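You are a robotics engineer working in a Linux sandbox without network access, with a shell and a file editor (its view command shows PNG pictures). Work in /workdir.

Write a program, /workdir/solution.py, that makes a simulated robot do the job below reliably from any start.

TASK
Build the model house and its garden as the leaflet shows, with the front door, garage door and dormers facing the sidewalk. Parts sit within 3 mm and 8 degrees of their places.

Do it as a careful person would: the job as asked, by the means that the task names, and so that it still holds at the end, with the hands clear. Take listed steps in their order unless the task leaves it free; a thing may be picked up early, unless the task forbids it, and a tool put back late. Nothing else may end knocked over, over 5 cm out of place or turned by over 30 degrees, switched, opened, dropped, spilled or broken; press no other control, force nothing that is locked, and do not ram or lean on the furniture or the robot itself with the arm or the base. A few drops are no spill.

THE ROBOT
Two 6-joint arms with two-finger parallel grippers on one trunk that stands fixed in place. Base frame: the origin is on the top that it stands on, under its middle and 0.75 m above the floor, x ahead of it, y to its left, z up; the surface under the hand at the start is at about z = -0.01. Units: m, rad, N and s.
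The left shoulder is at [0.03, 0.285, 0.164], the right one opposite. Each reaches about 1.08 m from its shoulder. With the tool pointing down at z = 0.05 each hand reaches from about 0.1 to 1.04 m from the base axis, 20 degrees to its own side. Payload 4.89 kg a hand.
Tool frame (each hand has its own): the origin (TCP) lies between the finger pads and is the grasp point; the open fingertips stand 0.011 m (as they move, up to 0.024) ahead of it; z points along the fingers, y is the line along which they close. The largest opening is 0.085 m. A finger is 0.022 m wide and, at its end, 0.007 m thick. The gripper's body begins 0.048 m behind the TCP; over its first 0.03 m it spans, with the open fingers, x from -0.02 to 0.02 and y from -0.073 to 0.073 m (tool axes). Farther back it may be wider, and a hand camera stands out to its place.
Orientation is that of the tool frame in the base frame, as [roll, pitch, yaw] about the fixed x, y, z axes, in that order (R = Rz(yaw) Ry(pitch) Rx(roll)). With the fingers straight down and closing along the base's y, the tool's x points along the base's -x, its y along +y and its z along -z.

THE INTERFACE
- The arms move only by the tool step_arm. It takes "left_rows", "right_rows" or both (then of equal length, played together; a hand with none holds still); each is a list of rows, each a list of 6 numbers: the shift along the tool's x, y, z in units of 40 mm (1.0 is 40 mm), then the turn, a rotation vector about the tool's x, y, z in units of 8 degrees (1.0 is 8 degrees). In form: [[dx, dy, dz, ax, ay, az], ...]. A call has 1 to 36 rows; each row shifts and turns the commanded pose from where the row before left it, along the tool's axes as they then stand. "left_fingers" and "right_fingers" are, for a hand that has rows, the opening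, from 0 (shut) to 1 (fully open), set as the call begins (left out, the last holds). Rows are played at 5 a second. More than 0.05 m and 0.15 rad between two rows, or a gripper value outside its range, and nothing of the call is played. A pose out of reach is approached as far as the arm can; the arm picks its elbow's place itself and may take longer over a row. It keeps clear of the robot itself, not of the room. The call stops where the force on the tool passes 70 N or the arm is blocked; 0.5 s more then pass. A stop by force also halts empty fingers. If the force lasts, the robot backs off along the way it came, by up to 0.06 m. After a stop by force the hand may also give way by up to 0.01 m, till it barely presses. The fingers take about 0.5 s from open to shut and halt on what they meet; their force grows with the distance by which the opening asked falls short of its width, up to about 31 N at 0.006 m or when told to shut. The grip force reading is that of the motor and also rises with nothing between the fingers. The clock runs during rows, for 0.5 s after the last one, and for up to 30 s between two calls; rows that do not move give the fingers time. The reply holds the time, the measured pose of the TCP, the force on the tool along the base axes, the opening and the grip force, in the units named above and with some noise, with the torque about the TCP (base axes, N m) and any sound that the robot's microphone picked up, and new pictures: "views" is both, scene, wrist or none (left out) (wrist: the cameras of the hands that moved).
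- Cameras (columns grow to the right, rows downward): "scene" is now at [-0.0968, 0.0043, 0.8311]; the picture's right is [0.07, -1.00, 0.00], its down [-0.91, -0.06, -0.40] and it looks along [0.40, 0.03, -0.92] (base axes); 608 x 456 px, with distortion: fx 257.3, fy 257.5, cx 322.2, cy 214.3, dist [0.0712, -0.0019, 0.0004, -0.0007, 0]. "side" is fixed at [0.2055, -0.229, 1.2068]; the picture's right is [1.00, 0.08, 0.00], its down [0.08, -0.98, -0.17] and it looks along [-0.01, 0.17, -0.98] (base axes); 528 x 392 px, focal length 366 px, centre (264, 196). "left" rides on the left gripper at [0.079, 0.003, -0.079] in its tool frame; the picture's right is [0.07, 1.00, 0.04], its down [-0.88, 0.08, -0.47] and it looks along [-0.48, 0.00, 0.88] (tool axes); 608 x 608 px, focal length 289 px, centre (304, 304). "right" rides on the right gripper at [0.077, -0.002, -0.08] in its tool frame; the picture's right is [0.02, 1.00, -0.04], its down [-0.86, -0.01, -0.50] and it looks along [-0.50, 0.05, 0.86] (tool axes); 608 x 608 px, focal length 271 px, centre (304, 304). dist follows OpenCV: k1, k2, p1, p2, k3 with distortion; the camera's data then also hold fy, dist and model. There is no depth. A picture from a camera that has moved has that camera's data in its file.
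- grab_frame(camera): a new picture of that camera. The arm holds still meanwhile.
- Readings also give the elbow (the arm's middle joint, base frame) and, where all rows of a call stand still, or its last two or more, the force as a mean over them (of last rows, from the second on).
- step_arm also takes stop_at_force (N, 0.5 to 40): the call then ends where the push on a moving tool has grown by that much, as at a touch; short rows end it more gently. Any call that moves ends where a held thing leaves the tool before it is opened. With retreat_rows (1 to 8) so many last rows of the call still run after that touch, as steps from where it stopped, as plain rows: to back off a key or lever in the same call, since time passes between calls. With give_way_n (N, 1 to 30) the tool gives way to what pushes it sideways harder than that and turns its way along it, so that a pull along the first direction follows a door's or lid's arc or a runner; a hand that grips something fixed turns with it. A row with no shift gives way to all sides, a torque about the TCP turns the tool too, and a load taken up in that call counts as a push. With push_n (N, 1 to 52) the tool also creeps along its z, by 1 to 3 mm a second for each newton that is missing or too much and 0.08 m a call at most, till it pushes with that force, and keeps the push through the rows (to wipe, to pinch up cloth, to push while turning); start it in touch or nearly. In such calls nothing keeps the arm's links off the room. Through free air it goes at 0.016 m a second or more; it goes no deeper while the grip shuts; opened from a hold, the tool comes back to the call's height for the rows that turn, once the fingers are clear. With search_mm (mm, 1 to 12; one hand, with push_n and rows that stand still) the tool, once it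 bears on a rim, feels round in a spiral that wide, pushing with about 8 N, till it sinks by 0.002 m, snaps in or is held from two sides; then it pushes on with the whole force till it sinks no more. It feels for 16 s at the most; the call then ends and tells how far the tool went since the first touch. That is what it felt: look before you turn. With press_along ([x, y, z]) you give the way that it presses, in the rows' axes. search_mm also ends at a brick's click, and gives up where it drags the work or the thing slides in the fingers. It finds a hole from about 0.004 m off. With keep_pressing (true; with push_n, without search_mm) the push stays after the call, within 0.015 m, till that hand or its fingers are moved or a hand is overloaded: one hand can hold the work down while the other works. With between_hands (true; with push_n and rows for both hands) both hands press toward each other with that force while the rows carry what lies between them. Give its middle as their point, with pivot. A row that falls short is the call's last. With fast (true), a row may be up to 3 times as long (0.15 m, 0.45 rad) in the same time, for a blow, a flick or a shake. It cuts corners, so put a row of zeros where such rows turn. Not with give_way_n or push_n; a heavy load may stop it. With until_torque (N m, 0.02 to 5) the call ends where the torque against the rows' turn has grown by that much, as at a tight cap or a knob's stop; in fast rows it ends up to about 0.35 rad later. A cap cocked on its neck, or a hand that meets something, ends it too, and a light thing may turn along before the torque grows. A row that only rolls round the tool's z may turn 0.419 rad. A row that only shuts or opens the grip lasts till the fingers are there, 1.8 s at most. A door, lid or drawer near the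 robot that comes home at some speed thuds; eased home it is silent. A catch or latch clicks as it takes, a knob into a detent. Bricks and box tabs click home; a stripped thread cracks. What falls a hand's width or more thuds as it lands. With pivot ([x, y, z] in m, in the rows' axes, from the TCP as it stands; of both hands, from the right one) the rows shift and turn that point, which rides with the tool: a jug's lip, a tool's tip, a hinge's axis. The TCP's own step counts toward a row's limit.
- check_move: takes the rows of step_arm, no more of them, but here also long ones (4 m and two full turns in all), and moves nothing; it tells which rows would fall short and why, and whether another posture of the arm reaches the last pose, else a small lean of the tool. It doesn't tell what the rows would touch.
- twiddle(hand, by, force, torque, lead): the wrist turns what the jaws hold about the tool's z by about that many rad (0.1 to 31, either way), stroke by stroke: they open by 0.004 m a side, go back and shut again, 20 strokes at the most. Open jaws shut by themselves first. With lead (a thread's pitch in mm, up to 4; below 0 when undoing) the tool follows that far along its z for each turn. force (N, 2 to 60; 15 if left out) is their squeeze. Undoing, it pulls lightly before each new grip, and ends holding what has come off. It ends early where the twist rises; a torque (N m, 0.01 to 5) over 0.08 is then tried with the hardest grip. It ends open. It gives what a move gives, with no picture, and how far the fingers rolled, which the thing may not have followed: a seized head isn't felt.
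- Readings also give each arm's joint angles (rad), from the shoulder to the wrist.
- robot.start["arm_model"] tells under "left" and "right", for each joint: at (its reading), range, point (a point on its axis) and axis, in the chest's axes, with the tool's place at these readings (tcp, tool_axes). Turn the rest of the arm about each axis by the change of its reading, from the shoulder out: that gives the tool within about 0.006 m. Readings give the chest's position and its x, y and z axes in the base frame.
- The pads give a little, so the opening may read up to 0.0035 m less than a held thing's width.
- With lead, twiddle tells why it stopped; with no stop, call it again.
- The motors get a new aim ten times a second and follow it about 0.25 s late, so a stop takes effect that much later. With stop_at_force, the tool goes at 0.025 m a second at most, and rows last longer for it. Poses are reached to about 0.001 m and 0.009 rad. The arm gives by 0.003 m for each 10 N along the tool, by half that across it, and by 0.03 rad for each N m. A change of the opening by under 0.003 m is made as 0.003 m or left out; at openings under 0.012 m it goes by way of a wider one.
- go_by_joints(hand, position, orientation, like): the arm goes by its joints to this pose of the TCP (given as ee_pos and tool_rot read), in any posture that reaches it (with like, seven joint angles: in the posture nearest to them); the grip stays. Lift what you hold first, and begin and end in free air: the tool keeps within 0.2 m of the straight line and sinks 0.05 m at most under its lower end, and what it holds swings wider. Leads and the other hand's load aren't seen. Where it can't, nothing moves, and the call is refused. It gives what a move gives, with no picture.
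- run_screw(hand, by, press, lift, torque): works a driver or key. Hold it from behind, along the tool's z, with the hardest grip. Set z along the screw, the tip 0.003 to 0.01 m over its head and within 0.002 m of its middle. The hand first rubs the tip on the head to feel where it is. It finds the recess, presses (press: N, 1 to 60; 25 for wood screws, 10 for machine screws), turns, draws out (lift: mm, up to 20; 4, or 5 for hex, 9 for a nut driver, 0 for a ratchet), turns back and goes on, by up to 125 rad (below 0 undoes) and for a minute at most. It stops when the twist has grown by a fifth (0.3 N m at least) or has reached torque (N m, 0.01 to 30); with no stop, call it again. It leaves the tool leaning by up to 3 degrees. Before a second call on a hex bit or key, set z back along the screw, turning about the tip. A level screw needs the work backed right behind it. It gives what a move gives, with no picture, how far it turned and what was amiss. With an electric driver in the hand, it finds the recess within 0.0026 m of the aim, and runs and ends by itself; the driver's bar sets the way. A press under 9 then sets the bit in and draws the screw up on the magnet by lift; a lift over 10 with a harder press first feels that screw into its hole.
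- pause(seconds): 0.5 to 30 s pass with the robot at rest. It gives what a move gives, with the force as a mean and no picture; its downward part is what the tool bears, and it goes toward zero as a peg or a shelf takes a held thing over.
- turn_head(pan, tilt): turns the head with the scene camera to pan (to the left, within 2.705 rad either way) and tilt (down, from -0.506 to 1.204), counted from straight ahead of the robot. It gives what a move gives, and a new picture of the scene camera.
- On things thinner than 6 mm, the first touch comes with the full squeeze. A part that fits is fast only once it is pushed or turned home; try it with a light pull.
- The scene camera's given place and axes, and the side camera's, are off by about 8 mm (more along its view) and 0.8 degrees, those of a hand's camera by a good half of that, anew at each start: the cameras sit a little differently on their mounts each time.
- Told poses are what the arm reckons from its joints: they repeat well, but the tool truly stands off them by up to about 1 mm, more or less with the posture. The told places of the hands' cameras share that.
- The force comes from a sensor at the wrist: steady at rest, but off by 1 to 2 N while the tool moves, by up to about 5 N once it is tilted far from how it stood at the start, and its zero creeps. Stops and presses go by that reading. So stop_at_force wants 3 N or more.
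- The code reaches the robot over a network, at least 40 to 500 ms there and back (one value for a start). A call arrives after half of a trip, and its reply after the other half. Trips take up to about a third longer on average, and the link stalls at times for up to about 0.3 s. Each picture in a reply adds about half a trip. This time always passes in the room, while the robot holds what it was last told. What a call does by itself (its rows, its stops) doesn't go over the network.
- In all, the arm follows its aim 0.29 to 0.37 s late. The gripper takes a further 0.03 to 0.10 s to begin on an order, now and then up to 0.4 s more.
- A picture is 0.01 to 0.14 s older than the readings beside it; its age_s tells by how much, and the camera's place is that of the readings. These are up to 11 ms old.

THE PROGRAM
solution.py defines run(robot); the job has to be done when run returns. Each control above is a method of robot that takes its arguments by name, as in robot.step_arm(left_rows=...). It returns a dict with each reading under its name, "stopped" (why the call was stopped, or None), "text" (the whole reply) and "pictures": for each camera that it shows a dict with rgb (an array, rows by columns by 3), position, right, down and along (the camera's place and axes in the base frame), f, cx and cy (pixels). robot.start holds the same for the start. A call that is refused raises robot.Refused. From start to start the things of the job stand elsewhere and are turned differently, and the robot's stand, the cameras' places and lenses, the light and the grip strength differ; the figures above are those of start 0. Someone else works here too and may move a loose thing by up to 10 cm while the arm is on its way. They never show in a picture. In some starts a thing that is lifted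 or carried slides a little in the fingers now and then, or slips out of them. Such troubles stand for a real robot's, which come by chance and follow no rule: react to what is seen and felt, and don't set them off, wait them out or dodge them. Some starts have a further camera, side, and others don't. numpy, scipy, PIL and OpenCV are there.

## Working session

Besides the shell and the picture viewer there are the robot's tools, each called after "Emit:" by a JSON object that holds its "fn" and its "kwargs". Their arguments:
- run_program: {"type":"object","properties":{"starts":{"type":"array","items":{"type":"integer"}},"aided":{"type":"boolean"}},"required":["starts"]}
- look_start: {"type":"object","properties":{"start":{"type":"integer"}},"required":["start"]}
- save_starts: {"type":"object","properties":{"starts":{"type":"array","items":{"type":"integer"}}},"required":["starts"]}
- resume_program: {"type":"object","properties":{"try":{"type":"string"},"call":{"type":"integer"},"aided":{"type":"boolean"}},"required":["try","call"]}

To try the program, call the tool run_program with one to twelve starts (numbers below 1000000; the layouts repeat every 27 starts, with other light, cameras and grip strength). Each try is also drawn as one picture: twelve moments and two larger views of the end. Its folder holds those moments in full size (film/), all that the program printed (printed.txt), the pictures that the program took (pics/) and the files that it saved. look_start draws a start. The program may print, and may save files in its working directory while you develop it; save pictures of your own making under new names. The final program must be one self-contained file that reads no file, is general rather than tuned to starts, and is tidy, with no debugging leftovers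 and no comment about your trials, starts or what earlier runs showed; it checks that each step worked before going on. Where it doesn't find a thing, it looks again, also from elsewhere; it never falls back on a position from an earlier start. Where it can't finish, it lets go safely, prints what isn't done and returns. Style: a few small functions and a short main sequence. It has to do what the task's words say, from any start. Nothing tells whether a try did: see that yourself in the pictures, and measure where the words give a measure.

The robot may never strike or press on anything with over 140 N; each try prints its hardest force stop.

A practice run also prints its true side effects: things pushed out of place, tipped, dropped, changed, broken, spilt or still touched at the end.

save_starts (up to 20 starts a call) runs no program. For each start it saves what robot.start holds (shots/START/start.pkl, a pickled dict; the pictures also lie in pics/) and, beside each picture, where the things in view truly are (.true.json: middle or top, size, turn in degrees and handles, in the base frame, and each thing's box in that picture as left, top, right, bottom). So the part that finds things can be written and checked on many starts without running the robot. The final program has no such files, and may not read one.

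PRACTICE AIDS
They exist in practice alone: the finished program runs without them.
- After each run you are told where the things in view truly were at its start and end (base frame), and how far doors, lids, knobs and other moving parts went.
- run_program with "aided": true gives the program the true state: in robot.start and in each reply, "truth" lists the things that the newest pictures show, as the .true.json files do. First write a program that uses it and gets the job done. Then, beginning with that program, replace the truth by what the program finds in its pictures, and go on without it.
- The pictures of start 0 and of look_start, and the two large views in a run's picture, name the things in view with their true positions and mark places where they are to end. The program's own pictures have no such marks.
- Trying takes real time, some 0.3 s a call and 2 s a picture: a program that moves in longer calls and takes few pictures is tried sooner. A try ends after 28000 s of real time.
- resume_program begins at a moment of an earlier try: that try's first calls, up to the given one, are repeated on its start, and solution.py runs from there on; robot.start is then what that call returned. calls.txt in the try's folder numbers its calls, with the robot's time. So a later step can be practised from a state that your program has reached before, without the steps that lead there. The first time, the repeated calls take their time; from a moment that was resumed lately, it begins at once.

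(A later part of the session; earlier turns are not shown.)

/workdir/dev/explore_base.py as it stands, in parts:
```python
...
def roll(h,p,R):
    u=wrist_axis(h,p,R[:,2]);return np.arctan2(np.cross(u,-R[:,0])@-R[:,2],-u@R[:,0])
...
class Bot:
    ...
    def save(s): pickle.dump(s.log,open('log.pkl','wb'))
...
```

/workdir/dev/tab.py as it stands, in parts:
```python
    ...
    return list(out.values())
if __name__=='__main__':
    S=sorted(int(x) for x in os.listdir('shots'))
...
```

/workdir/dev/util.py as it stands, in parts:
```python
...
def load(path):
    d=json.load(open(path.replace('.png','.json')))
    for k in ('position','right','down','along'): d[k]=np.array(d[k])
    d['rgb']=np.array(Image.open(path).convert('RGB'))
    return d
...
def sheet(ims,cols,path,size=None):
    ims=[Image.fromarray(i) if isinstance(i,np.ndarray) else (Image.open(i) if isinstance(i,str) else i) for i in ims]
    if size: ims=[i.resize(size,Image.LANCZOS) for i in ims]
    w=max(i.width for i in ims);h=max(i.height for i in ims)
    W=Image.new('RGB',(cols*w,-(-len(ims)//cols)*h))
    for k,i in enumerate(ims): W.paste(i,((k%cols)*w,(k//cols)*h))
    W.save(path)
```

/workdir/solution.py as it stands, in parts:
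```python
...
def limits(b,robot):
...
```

View /workdir/view/a.png

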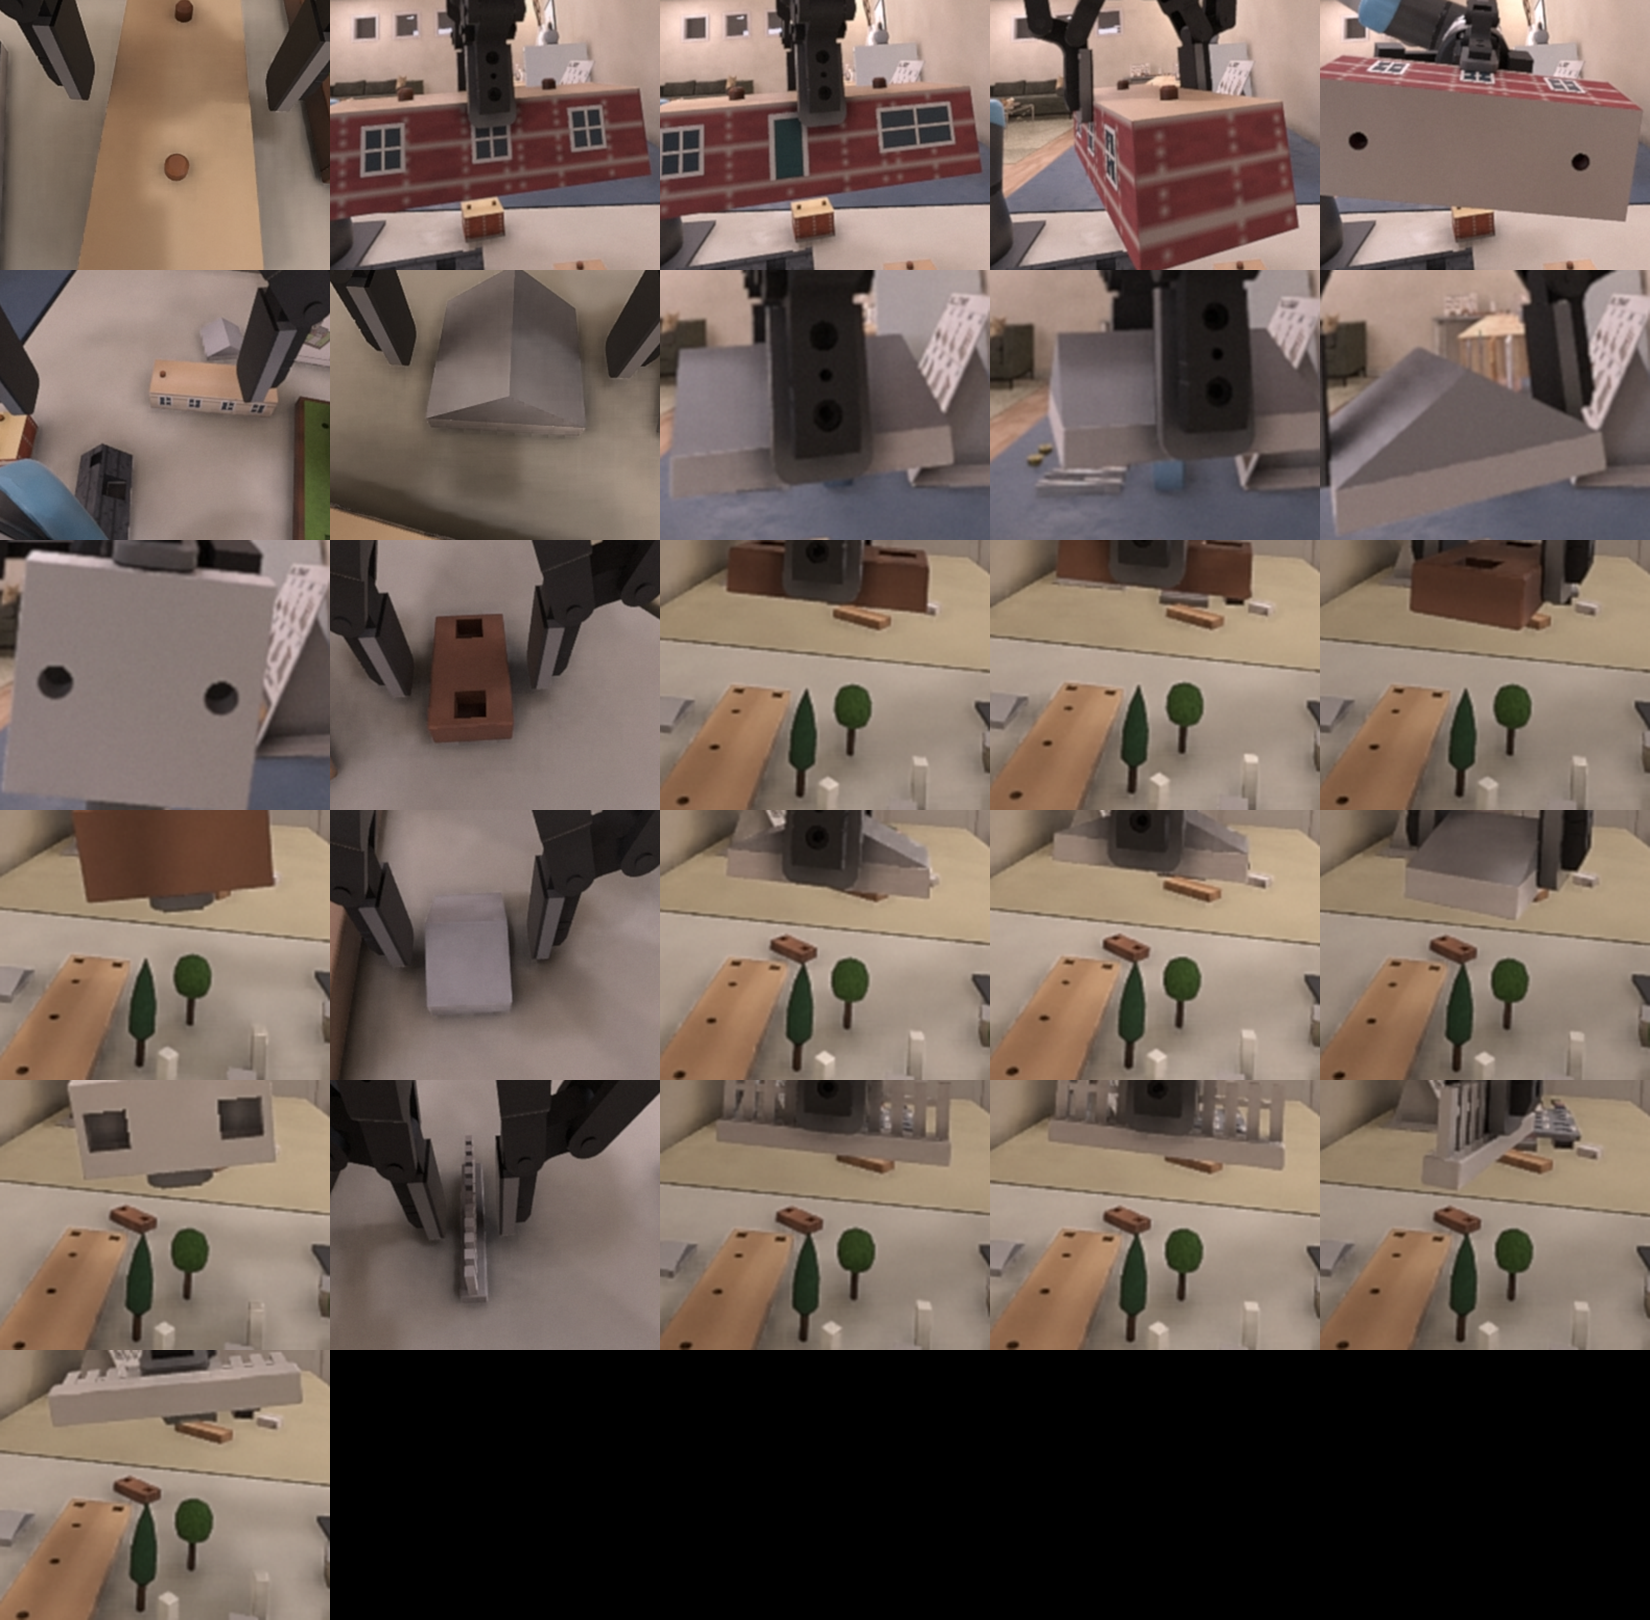

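```bash
cd /workdir
cd dev && cat > lim.py <<'EOF'
from util import *
import re,collections
np.set_printoptions(precision=3,suppress=True,linewidth=200)
Z=np.array([0,0,1.])
def unit(v): return v/np.linalg.norm(v)
def caps(s,p,R,w=.085):
    x,y,z=R.T
    S=np.array([.06,.42*s,.164]);W=p-.242*z;D=W-S
    a=np.arctan2(D[1],D[0])+s*np.arcsin(min(1,.134/np.hypot(D[0],D[1])))
    e=np.array([np.cos(a),np.sin(a),0]);n=np.cross(Z,e);m=-s*n
    u=unit(np.cross(z,n));V=W-.1*u;r,h=(V-S)@e,(V-S)[2];d=np.hypot(r,h)
    q2=np.arctan2(r,h)-np.arccos(np.clip((.425**2+d*d-.392**2)/(2*.425*d),-1,1))
    q4=np.arccos(np.clip((d*d-.425**2-.392**2)/(2*.425*.392),-1,1))
    E=S+.425*(np.sin(q2)*e+np.cos(q2)*Z)
    return dict(base=(S-.164*Z,S+.02*Z,.06),sh=(S+.038*m,S+.158*m,.06),up=(S+.138*m,E+.138*m,.05),el=(E+.027*m,E+.147*m,.055),fore=(E+.007*m,V-.127*m,.038),
      w1=(V-.147*m,V-.007*m,.04),w2=(V-.01*u,W+.01*u,.04),w3=(W-.02*z,W+.15*z,.04),cam=(p+.085*x-.092*z,p-.04*x-.1*z,.02),
      link=(p+.06*y-.04*z,p-.06*y-.04*z,.015),link2=(p+.06*y-.08*z,p-.06*y-.08*z,.015),f1=(p+.05*y,p-.05*y,.012)),(a,q2,q4)
def dist(A,B):
    t=np.linspace(0,1,60)[:,None];P=A[0]+t*(A[1]-A[0]);d=B[1]-B[0];k=np.clip((P-B[0])@d/(d@d),0,1)
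    return np.linalg.norm(P-B[0]-k[:,None]*d,axis=1).min()-A[2]-B[2]
D=pickle.load(open('../runs/006_start2/limits.pkl','rb'))
res=collections.defaultdict(list)
for kind,P,text,qr,dt in D:
    m=re.search(r'\(row (\d+): ([^;]*); short by ([\d.]+) m and ([\d.]+)',text)
    if not m: res[kind,'ok'].append(0);continue
    k=int(m[1])
    if k<=4: res[kind,'early',m[2]].append(0);continue
    p=P[k][0]+unit(P[k-1][0]-P[k][0])*float(m[3])
    C,q=caps(1,p,P[k][1])
    a=qr[0]+np.arcsin(.134/.38);pr=np.array([.06+.38*np.cos(a),-.42+.38*np.sin(a),.35]);e=np.array([np.cos(qr[0]),np.sin(qr[0]),0])
    O,_=caps(-1,pr,np.c_[-e,np.cross(Z,e),-Z])
    pairs={}
    for n in C:
        if n not in('base','sh','up','el','fore'):
            for o in('base','sh','up'): pairs[n,o]=dist(C[n],C[o])
        if n in('cam','link','link2','f1'): pairs[n,'fore']=dist(C[n],C['fore'])
        if n!='base':
            for o in O: pairs[n,'O'+o]=dist(C[n],O[o])
            pairs[n,'foot']=dist(C[n],(0*Z,.1*Z,.05));pairs[n,'mast']=dist(C[n],(np.array([0,0,.1]),np.array([-.1,0,.85]),.02))
    b=min(pairs,key=pairs.get)
    res[(kind,m[2])+(b if 'meet' in m[2] else ())].append(pairs[b] if 'meet' in m[2] else q[2])
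for k in sorted(res): print(k,len(res[k]),np.percentile(res[k],[0,25,50,75,100]) if np.any(res[k]) else '')
L=pickle.load(open('../runs/004_start0/log.pkl','rb'))
p=[p for p in L if p['tag']=='post'][0]
im=np.ascontiguousarray(p['rgb']);im=cv2.resize(im,None,fx=3,fy=3,interpolation=cv2.INTER_CUBIC)
for x in np.arange(-.1,.101,.05):
    for z in np.arange(0,.51,.05):
        d=np.array([x,0,z])-p['position'];u=(d@p['right']/(d@p['along'])*p['f']+p['cx'])*3;v=(d@p['down']/(d@p['along'])*p['f']+p['cy'])*3
        cv2.circle(im,(int(u),int(v)),3,(255,0,0) if abs(x)>.01 else (0,255,0),-1)
Image.fromarray(im[::-1,::-1][300:1650,750:1350]).resize((400,900)).save('../view/a.png')
EOF
python3 lim.py
```

```text
(np.str_('other'), 'early', 'joint 3 at its end (1 is at the shoulder)') 5 
(np.str_('other'), 'early', 'the arm would meet the other arm') 2 
(np.str_('other'), 'early', "the arm would meet the robot's body") 7 
(np.str_('other'), 'ok') 16 
(np.str_('other'), 'the arm would meet the other arm', 'cam', 'Obase') 8 [0.004 0.009 0.012 0.017 0.026]
(np.str_('other'), 'the arm would meet the other arm', 'cam', 'Osh') 13 [0.001 0.004 0.012 0.015 0.025]
(np.str_('other'), 'the arm would meet the other arm', 'cam', 'Oup') 2 [-0.003 -0.001  0.     0.001  0.003]
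(np.str_('other'), 'the arm would meet the other arm', 'el', 'mast') 3 [0.008 0.012 0.016 0.021 0.026]
(np.str_('other'), 'the arm would meet the other arm', 'f1', 'Obase') 6 [0.01  0.011 0.014 0.016 0.021]
(np.str_('other'), 'the arm would meet the other arm', 'f1', 'Osh') 2 [0.006 0.01  0.014 0.018 0.023]
(np.str_('other'), 'the arm would meet the other arm', 'f1', 'Oup') 1 [0.02 0.02 0.02 0.02 0.02]
(np.str_('other'), 'the arm would meet the other arm', 'link', 'Obase') 6 [0.008 0.012 0.016 0.023 0.026]
(np.str_('other'), 'the arm would meet the other arm', 'link', 'Osh') 3 [0.003 0.013 0.023 0.026 0.029]
(np.str_('other'), 'the arm would meet the other arm', 'link2', 'Osh') 12 [-0.002  0.005  0.014  0.017  0.021]
(np.str_('other'), 'the arm would meet the other arm', 'w2', 'Oup') 7 [-0.005 -0.     0.014  0.017  0.021]
(np.str_('other'), 'the arm would meet the other arm', 'w2', 'mast') 2 [0.021 0.025 0.028 0.031 0.034]
(np.str_('other'), 'the arm would meet the other arm', 'w3', 'Oel') 1 [0.019 0.019 0.019 0.019 0.019]
(np.str_('other'), 'the arm would meet the other arm', 'w3', 'Osh') 3 [0.005 0.008 0.011 0.013 0.015]
(np.str_('other'), 'the arm would meet the other arm', 'w3', 'Oup') 12 [-0.001  0.004  0.005  0.013  0.046]
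(np.str_('other'), "the arm would meet the robot's body", 'cam', 'Obase') 2 [0.013 0.018 0.023 0.028 0.032]
(np.str_('other'), "the arm would meet the robot's body", 'cam', 'Osh') 1 [0.031 0.031 0.031 0.031 0.031]
(np.str_('other'), "the arm would meet the robot's body", 'el', 'mast') 4 [0.002 0.01  0.015 0.017 0.017]
(np.str_('other'), "the arm would meet the robot's body", 'f1', 'Obase') 4 [0.025 0.035 0.039 0.041 0.044]
(np.str_('other'), "the arm would meet the robot's body", 'link', 'Obase') 3 [0.015 0.019 0.023 0.029 0.035]
(np.str_('other'), "the arm would meet the robot's body", 'link2', 'Osh') 2 [0.019 0.019 0.02  0.02  0.02 ]
(np.str_('other'), "the arm would meet the robot's body", 'w2', 'foot') 1 [-0.019 -0.019 -0.019 -0.019 -0.019]
(np.str_('other'), "the arm would meet the robot's body", 'w2', 'mast') 2 [-0.02  -0.015 -0.01  -0.006 -0.001]
(np.str_('own'), 'early', "the arm would meet the robot's body") 16 
(np.str_('own'), 'ok') 24 
(np.str_('own'), "the arm can't take that pose from this posture") 2 [2.453 2.468 2.484 2.5   2.516]
(np.str_('own'), "the arm would meet the robot's body", 'cam', 'base') 1 [0.02 0.02 0.02 0.02 0.02]
(np.str_('own'), "the arm would meet the robot's body", 'cam', 'sh') 18 [0.013 0.016 0.021 0.026 0.036]
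(np.str_('own'), "the arm would meet the robot's body", 'el', 'mast') 9 [-0.013  0.009  0.017  0.024  0.044]
(np.str_('own'), "the arm would meet the robot's body", 'f1', 'base') 2 [0.037 0.039 0.041 0.043 0.045]
(np.str_('own'), "the arm would meet the robot's body", 'f1', 'sh') 22 [0.013 0.017 0.021 0.023 0.031]
(np.str_('own'), "the arm would meet the robot's body", 'link', 'foot') 1 [0.035 0.035 0.035 0.035 0.035]
(np.str_('own'), "the arm would meet the robot's body", 'link', 'sh') 11 [0.013 0.018 0.022 0.028 0.032]
(np.str_('own'), "the arm would meet the robot's body", 'link2', 'sh') 12 [0.01  0.027 0.028 0.031 0.034]
(np.str_('own'), "the arm would meet the robot's body", 'w1', 'base') 28 [0.038 0.039 0.04  0.041 0.043]
(np.str_('own'), "the arm would meet the robot's body", 'w2', 'sh') 2 [0.038 0.039 0.04  0.042 0.043]
(np.str_('own'), "the arm would meet the robot's body", 'w2', 'up') 65 [0.036 0.04  0.041 0.042 0.042]
(np.str_('post'), 'early', 'the arm would meet the other arm') 5 
(np.str_('post'), 'early', "the arm would meet the robot's body") 7 
(np.str_('post'), 'ok') 43 
(np.str_('post'), 'the arm would meet the other arm', 'link2', 'Osh') 1 [0.003 0.003 0.003 0.003 0.003]
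(np.str_('post'), "the arm would meet the robot's body", 'cam', 'foot') 2 [-0.023 -0.023 -0.023 -0.023 -0.023]
(np.str_('post'), "the arm would meet the robot's body", 'cam', 'mast') 4 [-0.021 -0.016 -0.013 -0.01  -0.007]
(np.str_('post'), "the arm would meet the robot's body", 'f1', 'foot') 14 [-0.028 -0.022 -0.015 -0.005  0.003]
(np.str_('post'), "the arm would meet the robot's body", 'f1', 'mast') 1 [-0.014 -0.014 -0.014 -0.014 -0.014]
(np.str_('post'), "the arm would meet the robot's body", 'link', 'foot') 4 [-0.031 -0.027 -0.02  -0.014 -0.014]
(np.str_('post'), "the arm would meet the robot's body", 'link', 'mast') 9 [-0.017 -0.013 -0.011 -0.007 -0.004]
(np.str_('post'), "the arm would meet the robot's body", 'link2', 'foot') 1 [-0.004 -0.004 -0.004 -0.004 -0.004]
(np.str_('post'), "the arm would meet the robot's body", 'w1', 'base') 1 [0.039 0.039 0.039 0.039 0.039]
(np.str_('post'), "the arm would meet the robot's body", 'w2', 'mast') 9 [-0.033 -0.024 -0.021 -0.014 -0.   ]
(np.str_('post'), "the arm would meet the robot's body", 'w2', 'sh') 1 [0.039 0.039 0.039 0.039 0.039]
(np.str_('post'), "the arm would meet the robot's body", 'w2', 'up') 2 [0.041 0.041 0.041 0.041 0.041]
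(np.str_('post'), "the arm would meet the robot's body", 'w3', 'mast') 3 [-0.013 -0.012 -0.011 -0.01  -0.009]
```

View /workdir/view/a.png

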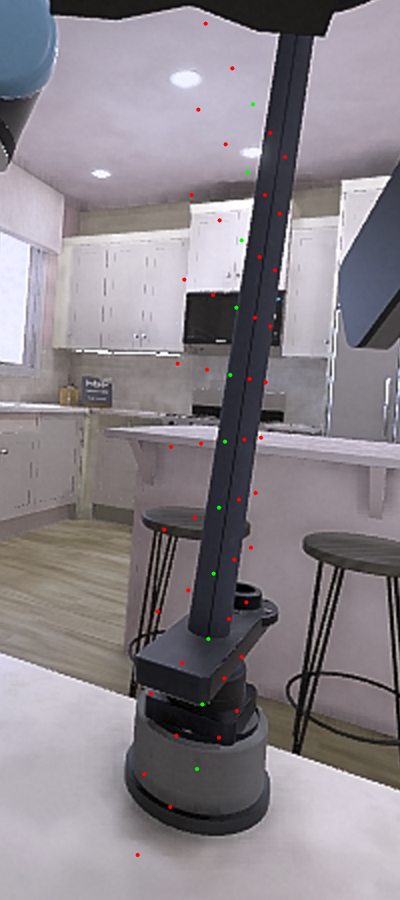

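```bash
cd /workdir
cd dev && cat > cal0.py <<'EOF'
from util import *
from scipy.spatial.transform import Rotation as Rot
from scipy.optimize import least_squares
np.set_printoptions(precision=4,suppress=True,linewidth=200)
L=[p for p in pickle.load(open('../runs/004_start0/log.pkl','rb')) if p['tag']=='plate']
p=L[1]
res=.00025
X,Y=np.meshgrid(np.arange(.45,.2,-res),np.arange(.21,-.17,-res),indexing='ij')
P=np.stack([X,Y,0*X+.009],-1)-p['position'];z=P@p['along']
im=cv2.remap(p['rgb'],(P@p['right']/z*p['f']+p['cx']).astype('f4'),(P@p['down']/z*p['f']+p['cy']).astype('f4'),cv2.INTER_CUBIC)
Image.fromarray(im).save('../view/a.png')
sheet([L[3]['rgb'][::-1,::-1][290:600,150:460],L[13]['rgb'][::-1,::-1][290:600,150:460]],2,'../view/b.png',(760,760))
EOF
python3 cal0.py
```

```text
(no output)
```

View /workdir/view/a.png

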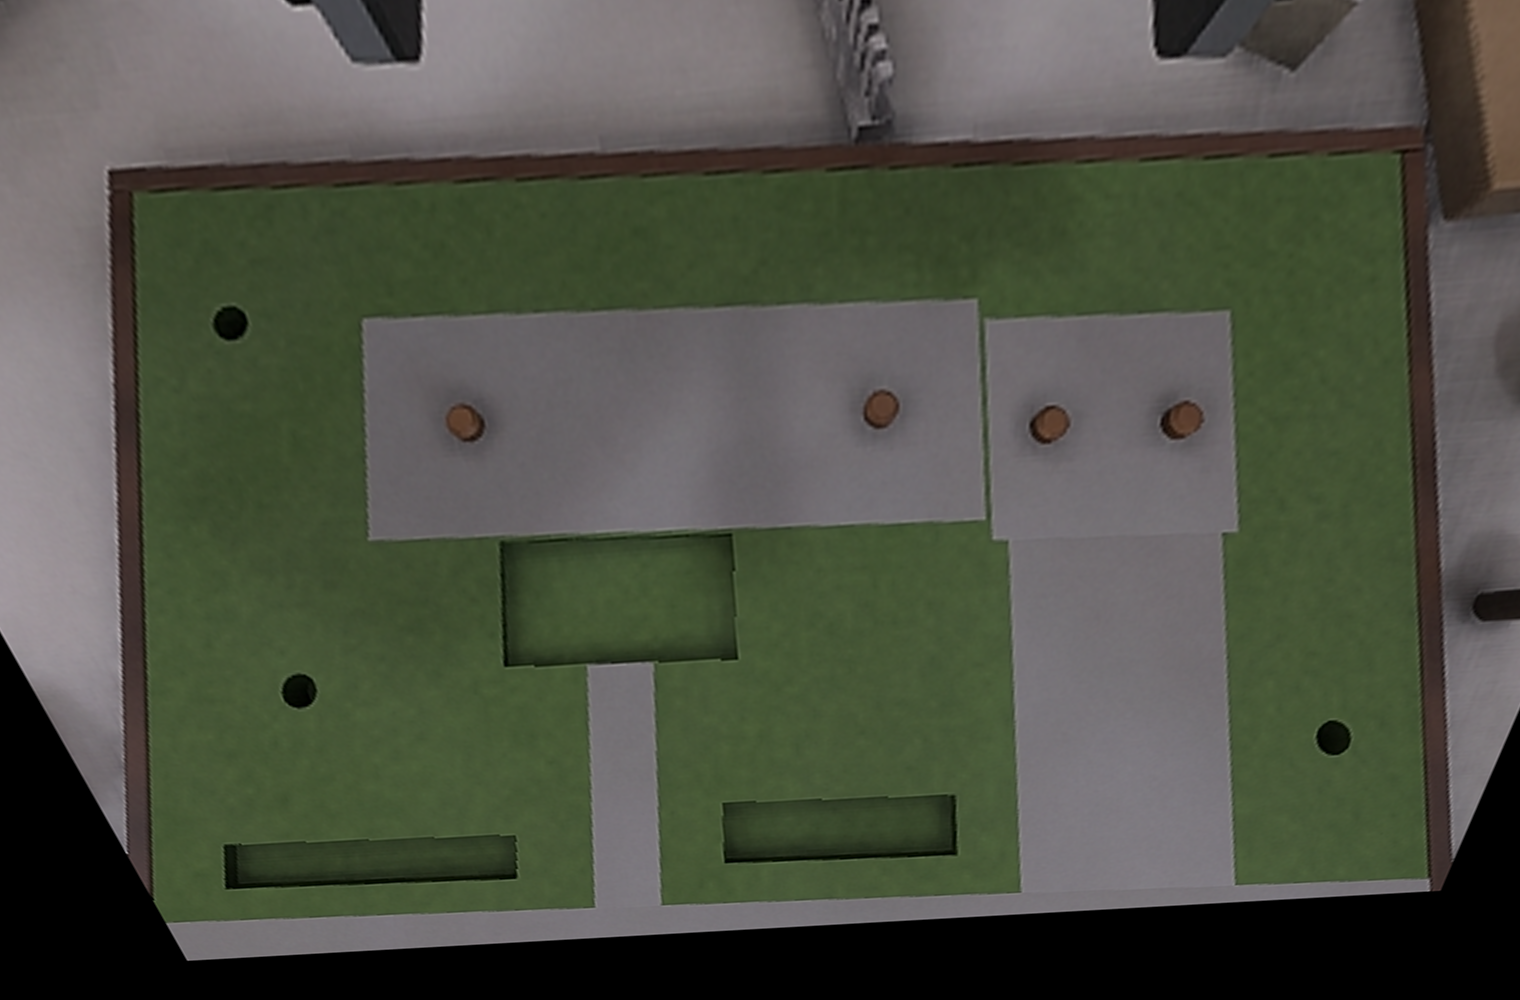

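View /workdir/view/b.png

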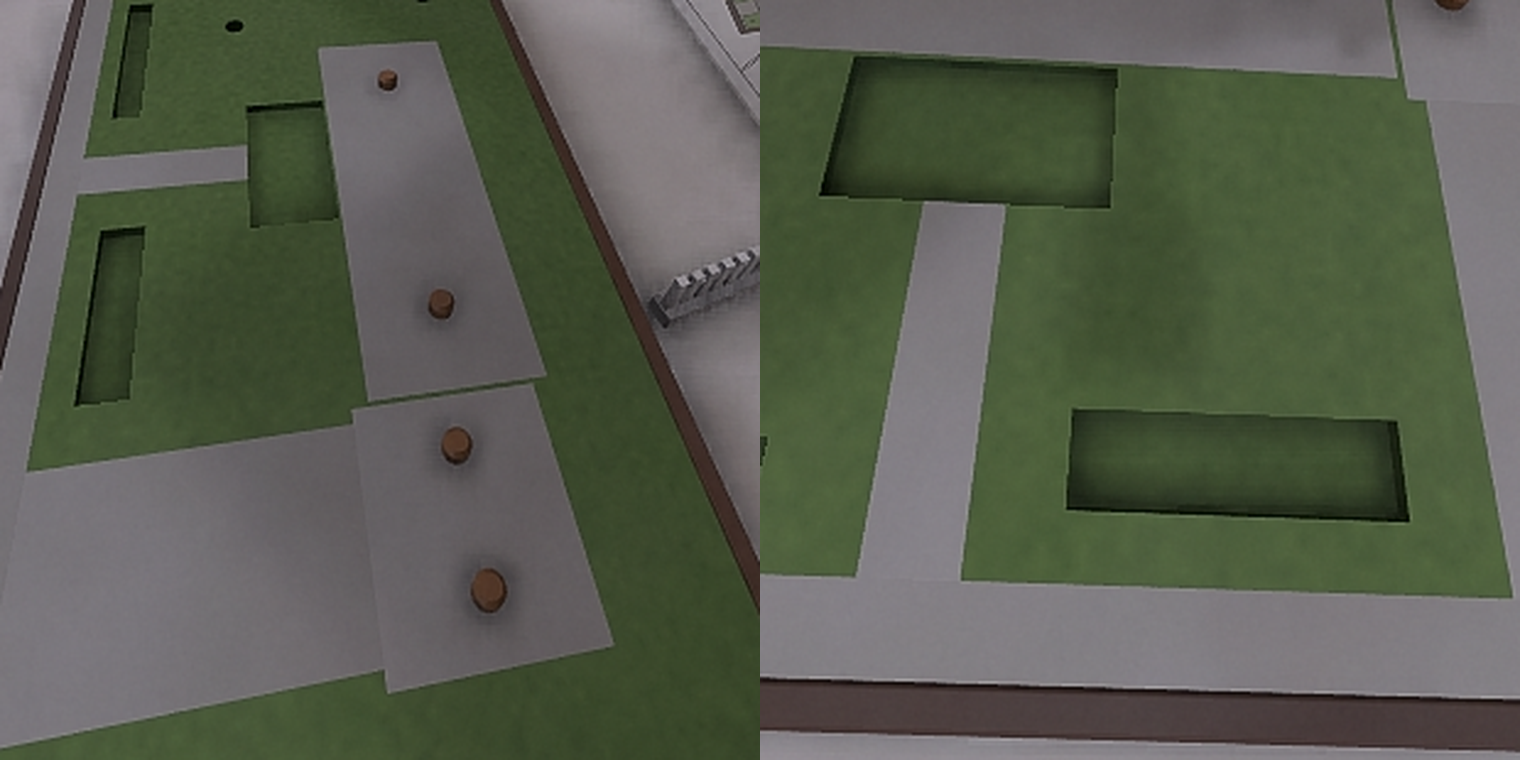

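```bash
mkdir -p /workdir/src && cd /workdir/src && cat > a_geometry.py <<'EOF'
"""Builds the model house and its garden, step by step as in the leaflet."""
from dataclasses import dataclass, field, replace
from itertools import product

import cv2
import numpy as np
from scipy import ndimage
from scipy.spatial import ConvexHull
from scipy.spatial.transform import Rotation

# ------------------------------------------------------------------ geometry

X, Y, Z = np.eye(3)
DEG = np.pi / 180
norm, inv = np.linalg.norm, np.linalg.inv


def unit(v):
    return v / np.maximum(norm(v, axis=-1, keepdims=True), 1e-12)


def dot(a, b):
    return np.einsum("...i,...i", a, b)


def pose(place=(0, 0, 0), axes=np.eye(3)):
    T = np.eye(4)
    T[:3, :3], T[:3, 3] = axes, place
    return T


def turn(vector):
    return Rotation.from_rotvec(vector).as_matrix()


def turn_vector(axes):
    return Rotation.from_matrix(axes).as_rotvec()


def axes_of(T):
    """The rotation of a pose that may also hold a scale."""
    return T[:3, :3] / norm(T[:3, 0])


def apply(T, points):
    return np.asarray(points, float) @ T[:3, :3].T + T[:3, 3]


def nudge(step, about):
    """The motion that turns by step[3:6] about a point and shifts by step[:3]."""
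    R = turn(step[3:6])
    return pose(about + step[:3] - R @ about, R)
EOF
cat > b_shapes.py <<'EOF'


# -------------------------------------------------- shapes, in the kit's own mm


def rect(x0, x1, y0, y1, z):
    return np.array([(x0, y0, z), (x1, y0, z), (x1, y1, z), (x0, y1, z)], float)


def patch(length, width, z, x=0, y=0):
    return rect(x - length / 2, x + length / 2, y - width / 2, y + width / 2, z)


def circle(radius, z, x=0, y=0, sides=12):
    a = np.arange(sides) * 2 * np.pi / sides
    return np.c_[x + radius * np.cos(a), y + radius * np.sin(a), z + 0 * a]


def box(length, width, z0, z1, x=0, y=0):
    return np.array([patch(length, width, z, x, y) for z in (z0, z1)])


def turned(profile, x=0, y=0, sides=24):
    return np.array([circle(radius, z, x, y, sides) for radius, z in profile])


def gabled(length, width, eaves, ridge):
    """A block under a pitched roof whose ridge runs along x."""
    w = width / 2
    section = [(-w, 0), (w, 0), (w, eaves), (0, ridge), (-w, eaves)]
    return np.array([[(x, y, z) for y, z in section] for x in (-length / 2, length / 2)])


def crosswise(points):
    return points @ turn(90 * DEG * Z).T


def panel(x, width, z0, z1, y):
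    """The outline of a door or window in the front (y < 0) or back wall."""
    outline = rect(x - width / 2, x + width / 2, z0, z1, y)[:, [0, 2, 1]]
    return outline if y < 0 else outline[::-1]


def normal_of(outline):
    return unit(np.cross(outline, np.roll(outline, -1, 0)).sum(0))


def faces_of(rings):
    """The faces of a convex solid given as a stack of rings, as lists of corner numbers."""
    k = np.arange(rings[..., 0].size).reshape(rings.shape[:2])
    n = np.roll(k, -1, 1)
    return [k[0, ::-1], k[-1], *np.stack([k[:-1], n[:-1], n[1:], k[1:]], -1).reshape(-1, 4)]


def spaced(a, b, step):
    count = int(norm(b - a) / step + 0.437) or 1
    return a + (np.arange(count)[:, None] + 0.5) / count * (b - a)


class Shape:
    """Coloured convex solids with outlines drawn on them, and points along all their edges."""

    def __init__(self, solids, marks=(), step=2.5):
        self.solids, self.marks, self.planes, edges = solids, marks, [], []
        for rings, _ in solids:
            corners, faces = rings.reshape(-1, 3), faces_of(rings)
            normals = np.array([normal_of(corners[f]) for f in faces])
            self.planes.append((normals, (normals @ corners.T).max(1)))
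            beside = {(a, b): n for f, n in zip(faces, normals) for a, b in zip(f, np.roll(f, -1))}
            edges += [(corners[a], corners[b], n, beside[b, a]) for (a, b), n in beside.items() if a < b]
        for outline, _ in marks:
            n = normal_of(outline)
            edges += [(a, b, n, n) for a, b in zip(outline, np.roll(outline, -1, 0))]
        samples = [(p, unit(b - a), n, m) for a, b, n, m in edges for p in spaced(a, b, step)]
        self.at, self.along, self.left, self.right = np.transpose(samples, (1, 0, 2))
        bend = dot(self.left, self.right)
        self.sharp = (bend < 0.8) | (bend > 1 - 1e-9)
        self.corners = np.vstack([rings.reshape(-1, 3) for rings, _ in solids])
        self.middle = (self.corners.min(0) + self.corners.max(0)) / 2
        self.radius = norm(self.corners - self.middle, axis=1).max()

    def hides(self, eye, points, grown=-0.15):
        """Which of the points this shape covers, as seen from the eye."""
        hidden = np.zeros(len(points), bool)
        close = norm(np.cross(self.middle - eye, unit(points - eye)), axis=1) < self.radius + max(grown, 0)
        if close.any():
            for normals, offsets in self.planes:
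                speed = (points[close] - eye) @ normals.T + 1e-12
                share = (offsets + grown - normals @ eye) / speed
                enters = np.where(speed < 0, share, 0).max(1, initial=0)
                hidden[close] |= enters < np.where(speed > 0, share, 1).min(1, initial=1)
        return hidden

    def edges_from(self, eye):
        """The numbers of the edge points that show as an outline or a crease from the eye."""
        sight = unit(eye - self.at)
        a, b = dot(sight, self.left), dot(sight, self.right)
        shown = np.flatnonzero((a * b < 0) | (self.sharp & (np.minimum(a, b) > 0.15)))
        return shown[~self.hides(eye, self.at[shown])]
EOF
cat > d_vision.py <<'EOF'


# -------------------------------------------------------- measuring in pictures


@dataclass(eq=False)
class View:
    """A hand camera's picture, the camera's pose, and where the robot isn't in the way."""
    image: np.ndarray
    T: np.ndarray
    f: float
    centre: np.ndarray
    free: np.ndarray
    hand: str

    @property
    def eye(self):
        return self.T[:3, 3]

    def pixels(self, points):
        q = (points - self.eye) @ self.T[:3, :3]
        return q[..., :2] / np.maximum(q[..., 2:], 1e-4) * self.f + self.centre

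    def rays(self, pixels):
        q = (pixels - self.centre) / self.f
        return unit(np.concatenate([q, np.ones_like(q[..., :1])], -1) @ self.T[:3, :3].T)

    def shows(self, points):
        return lookup(self.free, self.pixels(points))


def lookup(image, pixels):
    """The nearest pixels' values; those of the border for places outside."""
    u = np.clip(pixels[..., 0] + 0.5, 0, image.shape[1] - 1).astype(int)
    v = np.clip(pixels[..., 1] + 0.5, 0, image.shape[0] - 1).astype(int)
    return image[v, u]


def hidden_by(things, view, points, grown=-0.15):
    hidden = np.zeros(len(points), bool)
    for thing in things:
        back = inv(thing.T)
        hidden |= thing.shape.hides(apply(back, view.eye), apply(back, points), grown)
    return hidden


def expected_edges(shape, T, view, others=()):
    """The shape's edge points in sight: their numbers, places, pixels and normals in the picture."""
    k = shape.edges_from(apply(inv(T), view.eye))
    k = k[view.shows(apply(T, shape.at[k]))]
    k = k[~hidden_by(others, view, apply(T, shape.at[k]))]
    points = apply(T, shape.at[k])
    pixels = view.pixels(points)
    along = unit(view.pixels(apply(T, shape.at[k] + 0.1 * shape.along[k])) - pixels)
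    return k, points, pixels, along[:, ::-1] * (-1, 1)


def nearest_edges(view, pixels, normals, reach):
    """How far along each normal the picture has an edge, and how clear it is (0 to 1)."""
    steps = np.arange(-reach - 1.5, reach + 1.6, 0.5)
    line = pixels[:, None] + steps[:, None] * normals[:, None]
    along = (normals[:, ::-1] * (-1, 1))[:, None]
    profile = np.mean([cv2.remap(view.image, (line + k * along).astype(np.float32), None, cv2.INTER_LINEAR,
                                 borderMode=cv2.BORDER_REPLICATE) for k in (-1.5, 0, 1.5)], 0)
    slope = norm(profile[:, 3:] - profile[:, :-3], axis=2)
    before, middle, after = slope[:, :-2], slope[:, 1:-1], slope[:, 2:]
    offsets = steps[1:-4] + 0.75
    peaks = (middle >= before) & (middle > after)
    best = np.argmax(peaks * np.sqrt(middle) * np.exp(-0.8 * (offsets / reach) ** 2), 1)
    a, b, c, found = (v[np.arange(len(best)), best] for v in (before, middle, after, peaks))
    fine = np.clip(0.5 * (c - a) / np.maximum(2 * b - a - c, 1e-6), -0.5, 0.5)
    return offsets[best] + 0.5 * fine, found * b ** 2 / (b ** 2 + 12 ** 2)


def pixel_shifts(view, points, normals):
    """How far a point moves along its normal in the picture for each metre along x, y and z."""
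    base = view.pixels(points)
    return np.stack([dot(view.pixels(points + 1e-6 * e) - base, normals) for e in (X, Y, Z)], 1) * 1e6
EOF
cd ../dev && cat > core.py <<'EOF'
import glob as _g, os as _o
for _f in sorted(_g.glob('/workdir/src/*.py')): exec(compile(open(_f).read(),_f,'exec'))
EOF
cat > geo.py <<'EOF'
from core import *
from util import sheet,pickle,Image
np.set_printoptions(precision=3,suppress=True,linewidth=200)
def mkview(p,mask=True):
    im=p['rgb'].astype('f4')
    free=np.ones(im.shape[:2],bool)
    if mask:
        g=cv2.GaussianBlur(im,(0,0),1.5);dark=(g.max(2)<60)&(np.ptp(g,axis=2)<14)
        dark=ndimage.binary_closing(np.pad(dark,12,'edge'),iterations=7)[12:-12,12:-12]
        lab,n=ndimage.label(dark);m=np.isin(lab,np.setdiff1d(lab[-1],[0]));m[:270]=0
        free=~ndimage.binary_dilation(m,iterations=9)
    free[:4]=free[-4:]=0;free[:,:4]=free[:,-4:]=0
    U,_,V=np.linalg.svd(np.c_[p['right'],p['down'],p['along']])
    return View(cv2.GaussianBlur(im,(0,0),.6),pose(p['position'],U@V),p['f'],np.array([p['cx'],p['cy']])-.5,free,p.get('hand'))
def draw(v,items,zoom=4,pad=12,size=None):
    px=np.vstack([expected_edges(s,T,v)[2] for s,T in items]+[np.zeros((0,2))])
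    if not len(px): return Image.new('RGB',(size or 50,size or 50))
    c=(px.min(0)+px.max(0))/2;r=np.ptp(px,axis=0).max()/2+pad
    if size: zoom=size/(2*r)
    M=np.array([[zoom,0,-(c[0]-r)*zoom],[0,zoom,-(c[1]-r)*zoom]]);n=int(round(2*r*zoom))
    im=np.clip(cv2.warpAffine(v.image,M,(n,n),flags=cv2.INTER_CUBIC)*1.2,0,255).astype('u1')
    for q in px@M[:,:2].T+M[:,2]: cv2.circle(im,(int(q[0]*16),int(q[1]*16)),14,(255,0,255),-1,cv2.LINE_AA,4)
    return Image.fromarray(im[::-1,::-1])
def solve(state,x,sig,reaches,loss=.4):
    """state(x)-> list of (shape,T,view); x prior at its start with sigma sig"""
    x0=x.copy();x=x.copy()
    for reach in reaches:
        S=state(x);obs=[]
        for s,T,v in S:
            k,P,px,n=expected_edges(s,T,v)
            d,w=nearest_edges(v,px,n,reach) if len(k) else (np.zeros(0),)*2
            obs.append((k,px,n,d,w))
        f=lambda S:np.concatenate([dot(v.pixels(apply(T,s.at[o[0]]))-o[1],o[2]) for (s,T,v),o in zip(S,obs)])
        J=np.stack([f(state(x+1e-6*sig*e))*1e6 for e in np.eye(len(x))],1)
        d,w=[np.concatenate([o[i] for o in obs]) for i in (3,4)];st=np.zeros(len(x))
        for c in (reach/2,reach/4,max(loss,reach/8),max(loss,reach/8)):
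            W=w/(1+((d-J@st)/c)**2)**2*4
            st=np.linalg.solve(J.T@(W[:,None]*J)+np.eye(len(x)),J.T@(W*d)-(x-x0)/sig)
        x+=st*sig
    print('median residual',np.median(abs(d-J@st)),len(d))
    return x
EOF
cat > plate.py <<'EOF'
from geo import *
import functools
def cv(u,v):
    a=1.8*DEG;d=np.array([u-781,576-v])/4.1;return np.array([d[0]*np.cos(a)+d[1]*np.sin(a),-d[0]*np.sin(a)+d[1]*np.cos(a)])
G=dict(L=310,W=200,rim=5,rimh=1,thick=15,walk=-86,slab=0.2,pegr=4,pegh=6,pegc=1,pegt=3.2,hole=4.2,hL=150,hW=54,gL=60,gW=54,dL=52,pL=16,deckL=57,deckW=31,hedgeL=57,hedgeW=15,fenceL=71,fenceW=11,hp=50,gp=16)
for n,uv in dict(h=(673,419),g=(1111,425),deck=(619,600),hedge=(840,829),fence=(371,862),t1=(230,323),t2=(299,691),t3=(1333,737)).items(): G[n+'x'],G[n+'y']=cv(*uv)
@functools.lru_cache(4)
def plate(vals):
    g=type('g',(),dict(zip(G,vals)))
    L,W,r,z=g.L,g.W,g.rim,g.slab
    S=[box(L+2*r,r,-g.thick,g.rimh,0,s*(W+r)/2) for s in(1,-1)]+[box(r,W,-g.thick,g.rimh,s*(L+r)/2,0) for s in(1,-1)]+[box(L,W,-g.thick+1,0)]
    S+=[turned([(g.pegr,z),(g.pegr,g.pegh-g.pegc),(g.pegt,g.pegh)],x+s*d,y,12) for x,y,d in((g.hx,g.hy,g.hp),(g.gx,g.gy,g.gp)) for s in(1,-1)]
    M=[patch(g.hL,g.hW,z,g.hx,g.hy),patch(g.gL,g.gW,z,g.gx,g.gy),rect(g.gx-g.dL/2,g.gx+g.dL/2,g.walk,g.gy-g.gW/2,z),rect(g.deckx-g.pL/2,g.deckx+g.pL/2,g.walk,g.decky-g.deckW/2,z),rect(-L/2-1,L/2+1,-W/2-1,g.walk,z)]
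    M+=[patch(g.deckL,g.deckW,0,g.deckx,g.decky),patch(g.hedgeL,g.hedgeW,0,g.hedgex,g.hedgey),patch(g.fenceL,g.fenceW,0,g.fencex,g.fencey)]
    M+=[circle(g.hole,0,x,y) for x,y in((g.t1x,g.t1y),(g.t2x,g.t2y),(g.t3x,g.t3y))]
    return Shape([(s,0) for s in S],[(m,0) for m in M],step=4.3)
if __name__=='__main__':
    L=[p for p in pickle.load(open('../runs/004_start0/log.pkl','rb')) if p['tag']=='plate']
    V=[mkview(p) for p in L]
    sc=.1582/150
    T0=pose([.45-576*.00025,.21-781*.00025,.005],turn(-88.2*DEG*Z)*sc)
    def state(x):
        s=plate(tuple(x[24:]) if len(x)>24 else tuple(G.values()));T=nudge(x[:6],T0[:3,3])@T0
        C={h:nudge(x[i:i+6],0*X) for h,i in(('left',6),('right',15))};K={'left':x[12:15],'right':x[21:24]}
        return [(s,T,replace(v,T=v.T@C[v.hand],f=v.f+K[v.hand][0],centre=v.centre+K[v.hand][1:])) for v in V]
    cs=[.005]*3+[.01]*3
    x=solve(state,np.zeros(24),np.array([.01]*3+[1e-6,1e-6,.05]+(cs+[1e-4]*3)*2),(12,9,6,4))
    x=solve(state,np.r_[x,list(G.values())],np.array([.01]*3+[1e-2,1e-2,.05]+(cs+[1]*3)*2+[1]*len(G)),(6,4,3,2,1.5,1.5))
    print(x[:6]*1000,x[6:12]*1000,x[12:15],x[15:21]*1000,x[21:24]);print({k:round(float(v),2) for k,v in zip(G,x[24:])})
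    S=state(x);print(S[0][1][:3,3]*1000)
    import io,contextlib
    for s,T,v in S:
        with contextlib.redirect_stdout(io.StringIO()): y=solve(lambda y:[(s,nudge(y,T[:3,3])@T,v)],np.zeros(6),np.array([.01]*6),(2,1.5))
        print(v.hand[0],np.round(y*1000,1),end='; ')
    draw(S[3][2],[S[3][:2]],size=1000).save('../view/a.png')
    pickle.dump(x,open('plate0.pkl','wb'))
EOF
time python3 plate.py
```

```text
median residual 0.7004833316843797 32118
median residual 0.2307351801534091 33223
[ 2.438  1.342  4.254  0.334 -1.261 -6.225] [ 2.219  2.668 -5.347 -5.445 -7.322  6.236] [0.194 0.295 0.107] [-7.221  2.335 -8.371 -7.919  6.296  1.789] [ 0.079 -0.11   0.148]
{'L': 309.86, 'W': 195.78, 'rim': 6.16, 'rimh': -0.04, 'thick': 14.86, 'walk': -92.06, 'slab': 0.35, 'pegr': 4.0, 'pegh': 4.66, 'pegc': 1.46, 'pegt': 4.07, 'hole': 4.05, 'hL': 150.11, 'hW': 54.23, 'gL': 60.1, 'gW': 54.15, 'dL': 52.21, 'pL': 16.18, 'deckL': 56.86, 'deckW': 31.61, 'hedgeL': 56.73, 'hedgeW': 14.72, 'fenceL': 70.7, 'fenceW': 10.7, 'hp': 50.03, 'gp': 16.01, 'hx': -25.06, 'hy': 38.14, 'gx': 81.55, 'gy': 33.18, 'deckx': -40.09, 'decky': -4.9, 'hedgex': 11.95, 'hedgey': -62.92, 'fencex': -102.19, 'fencey': -66.97, 't1x': -132.25, 't1y': 65.37, 't2x': -118.3, 't2y': -24.83, 't3x': 133.21, 't3y': -44.89}
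[308.438  16.092   9.254]
l [-0.2 -0.1 -0.1 -0.   1.   0.3]; l [ 0.3 -0.  -0.   0.1  1.6 -0.1]; l [-0.2  0.3 -0.2 -0.3  1.8 -0.4]; l [-0.6  0.4  0.1 -0.2  1.6 -0.5]; l [-0.2 -0.   0.   0.5  1.2  0.1]; l [-0.   0.1 -0.3  0.   0.  -0.4]; l [-0.  -0.  -0.1 -0.3  1.  -0.6]; l [-0.  -0.2  0.1 -0.7  0.5  0.6]; l [-0.5 -0.8 -0.2 -1.   0.2 -0.2]; l [-0.1 -0.9  0.6 -1.8 -0.4 -0.1]; l [-1.2 -0.2 -0.1 -1.1  2.1 -0.4]; l [-0.2 -0.2  0.4 -1.7  4.9 -0.7]; l [ 0.   0.  -0.  -0.2  0.7 -0. ]; l [ 0.1 -0.   0.   0.  -0.2 -0.5]; l [-0.  -0.1  0.   0.3  1.2 -0.2]; l [-0.1 -0.  -0.  -0.6  0.4 -0.1]; l [ 0.  -0.  -0.1 -0.2  0.  -0.1]; l [ 0.   0.   0.2 -0.2  2.2 -0.3]; r [-0.   0.1  0.2 -0.1 -1.2 -0.1]; r [ 0.1  0.1  0.   0.1 -0.8 -0.2]; r [ 0.2  0.2  0.  -0.9 -2.3  0.3]; r [ 0.   0.4  0.1 -0.1 -2.2  0.9]; r [ 0.1 -0.   0.1  0.5 -0.4  0.2]; r [-0.1 -0.2 -0.1  0.1 -2.   0.1]; r [ 0.4  0.   0.  -0.3 -1.6 -0.9]; r [-0.  -0.   0.1  0.5 -1.5  0.8]; r [-0.  -0.   0.1 -0.2 -1.7  0.1]; r [ 0.2  0.1 -0.1 -0.7 -0.5  0.6]; r [ 0.4  0.2  0.1 -0.2 -0.3 -0. ]; r [ 0.3  0.4  0.2 -0.3  0.1  0.1]; 
real	0m12.148s
user	0m13.158s
sys	0m0.308s
```

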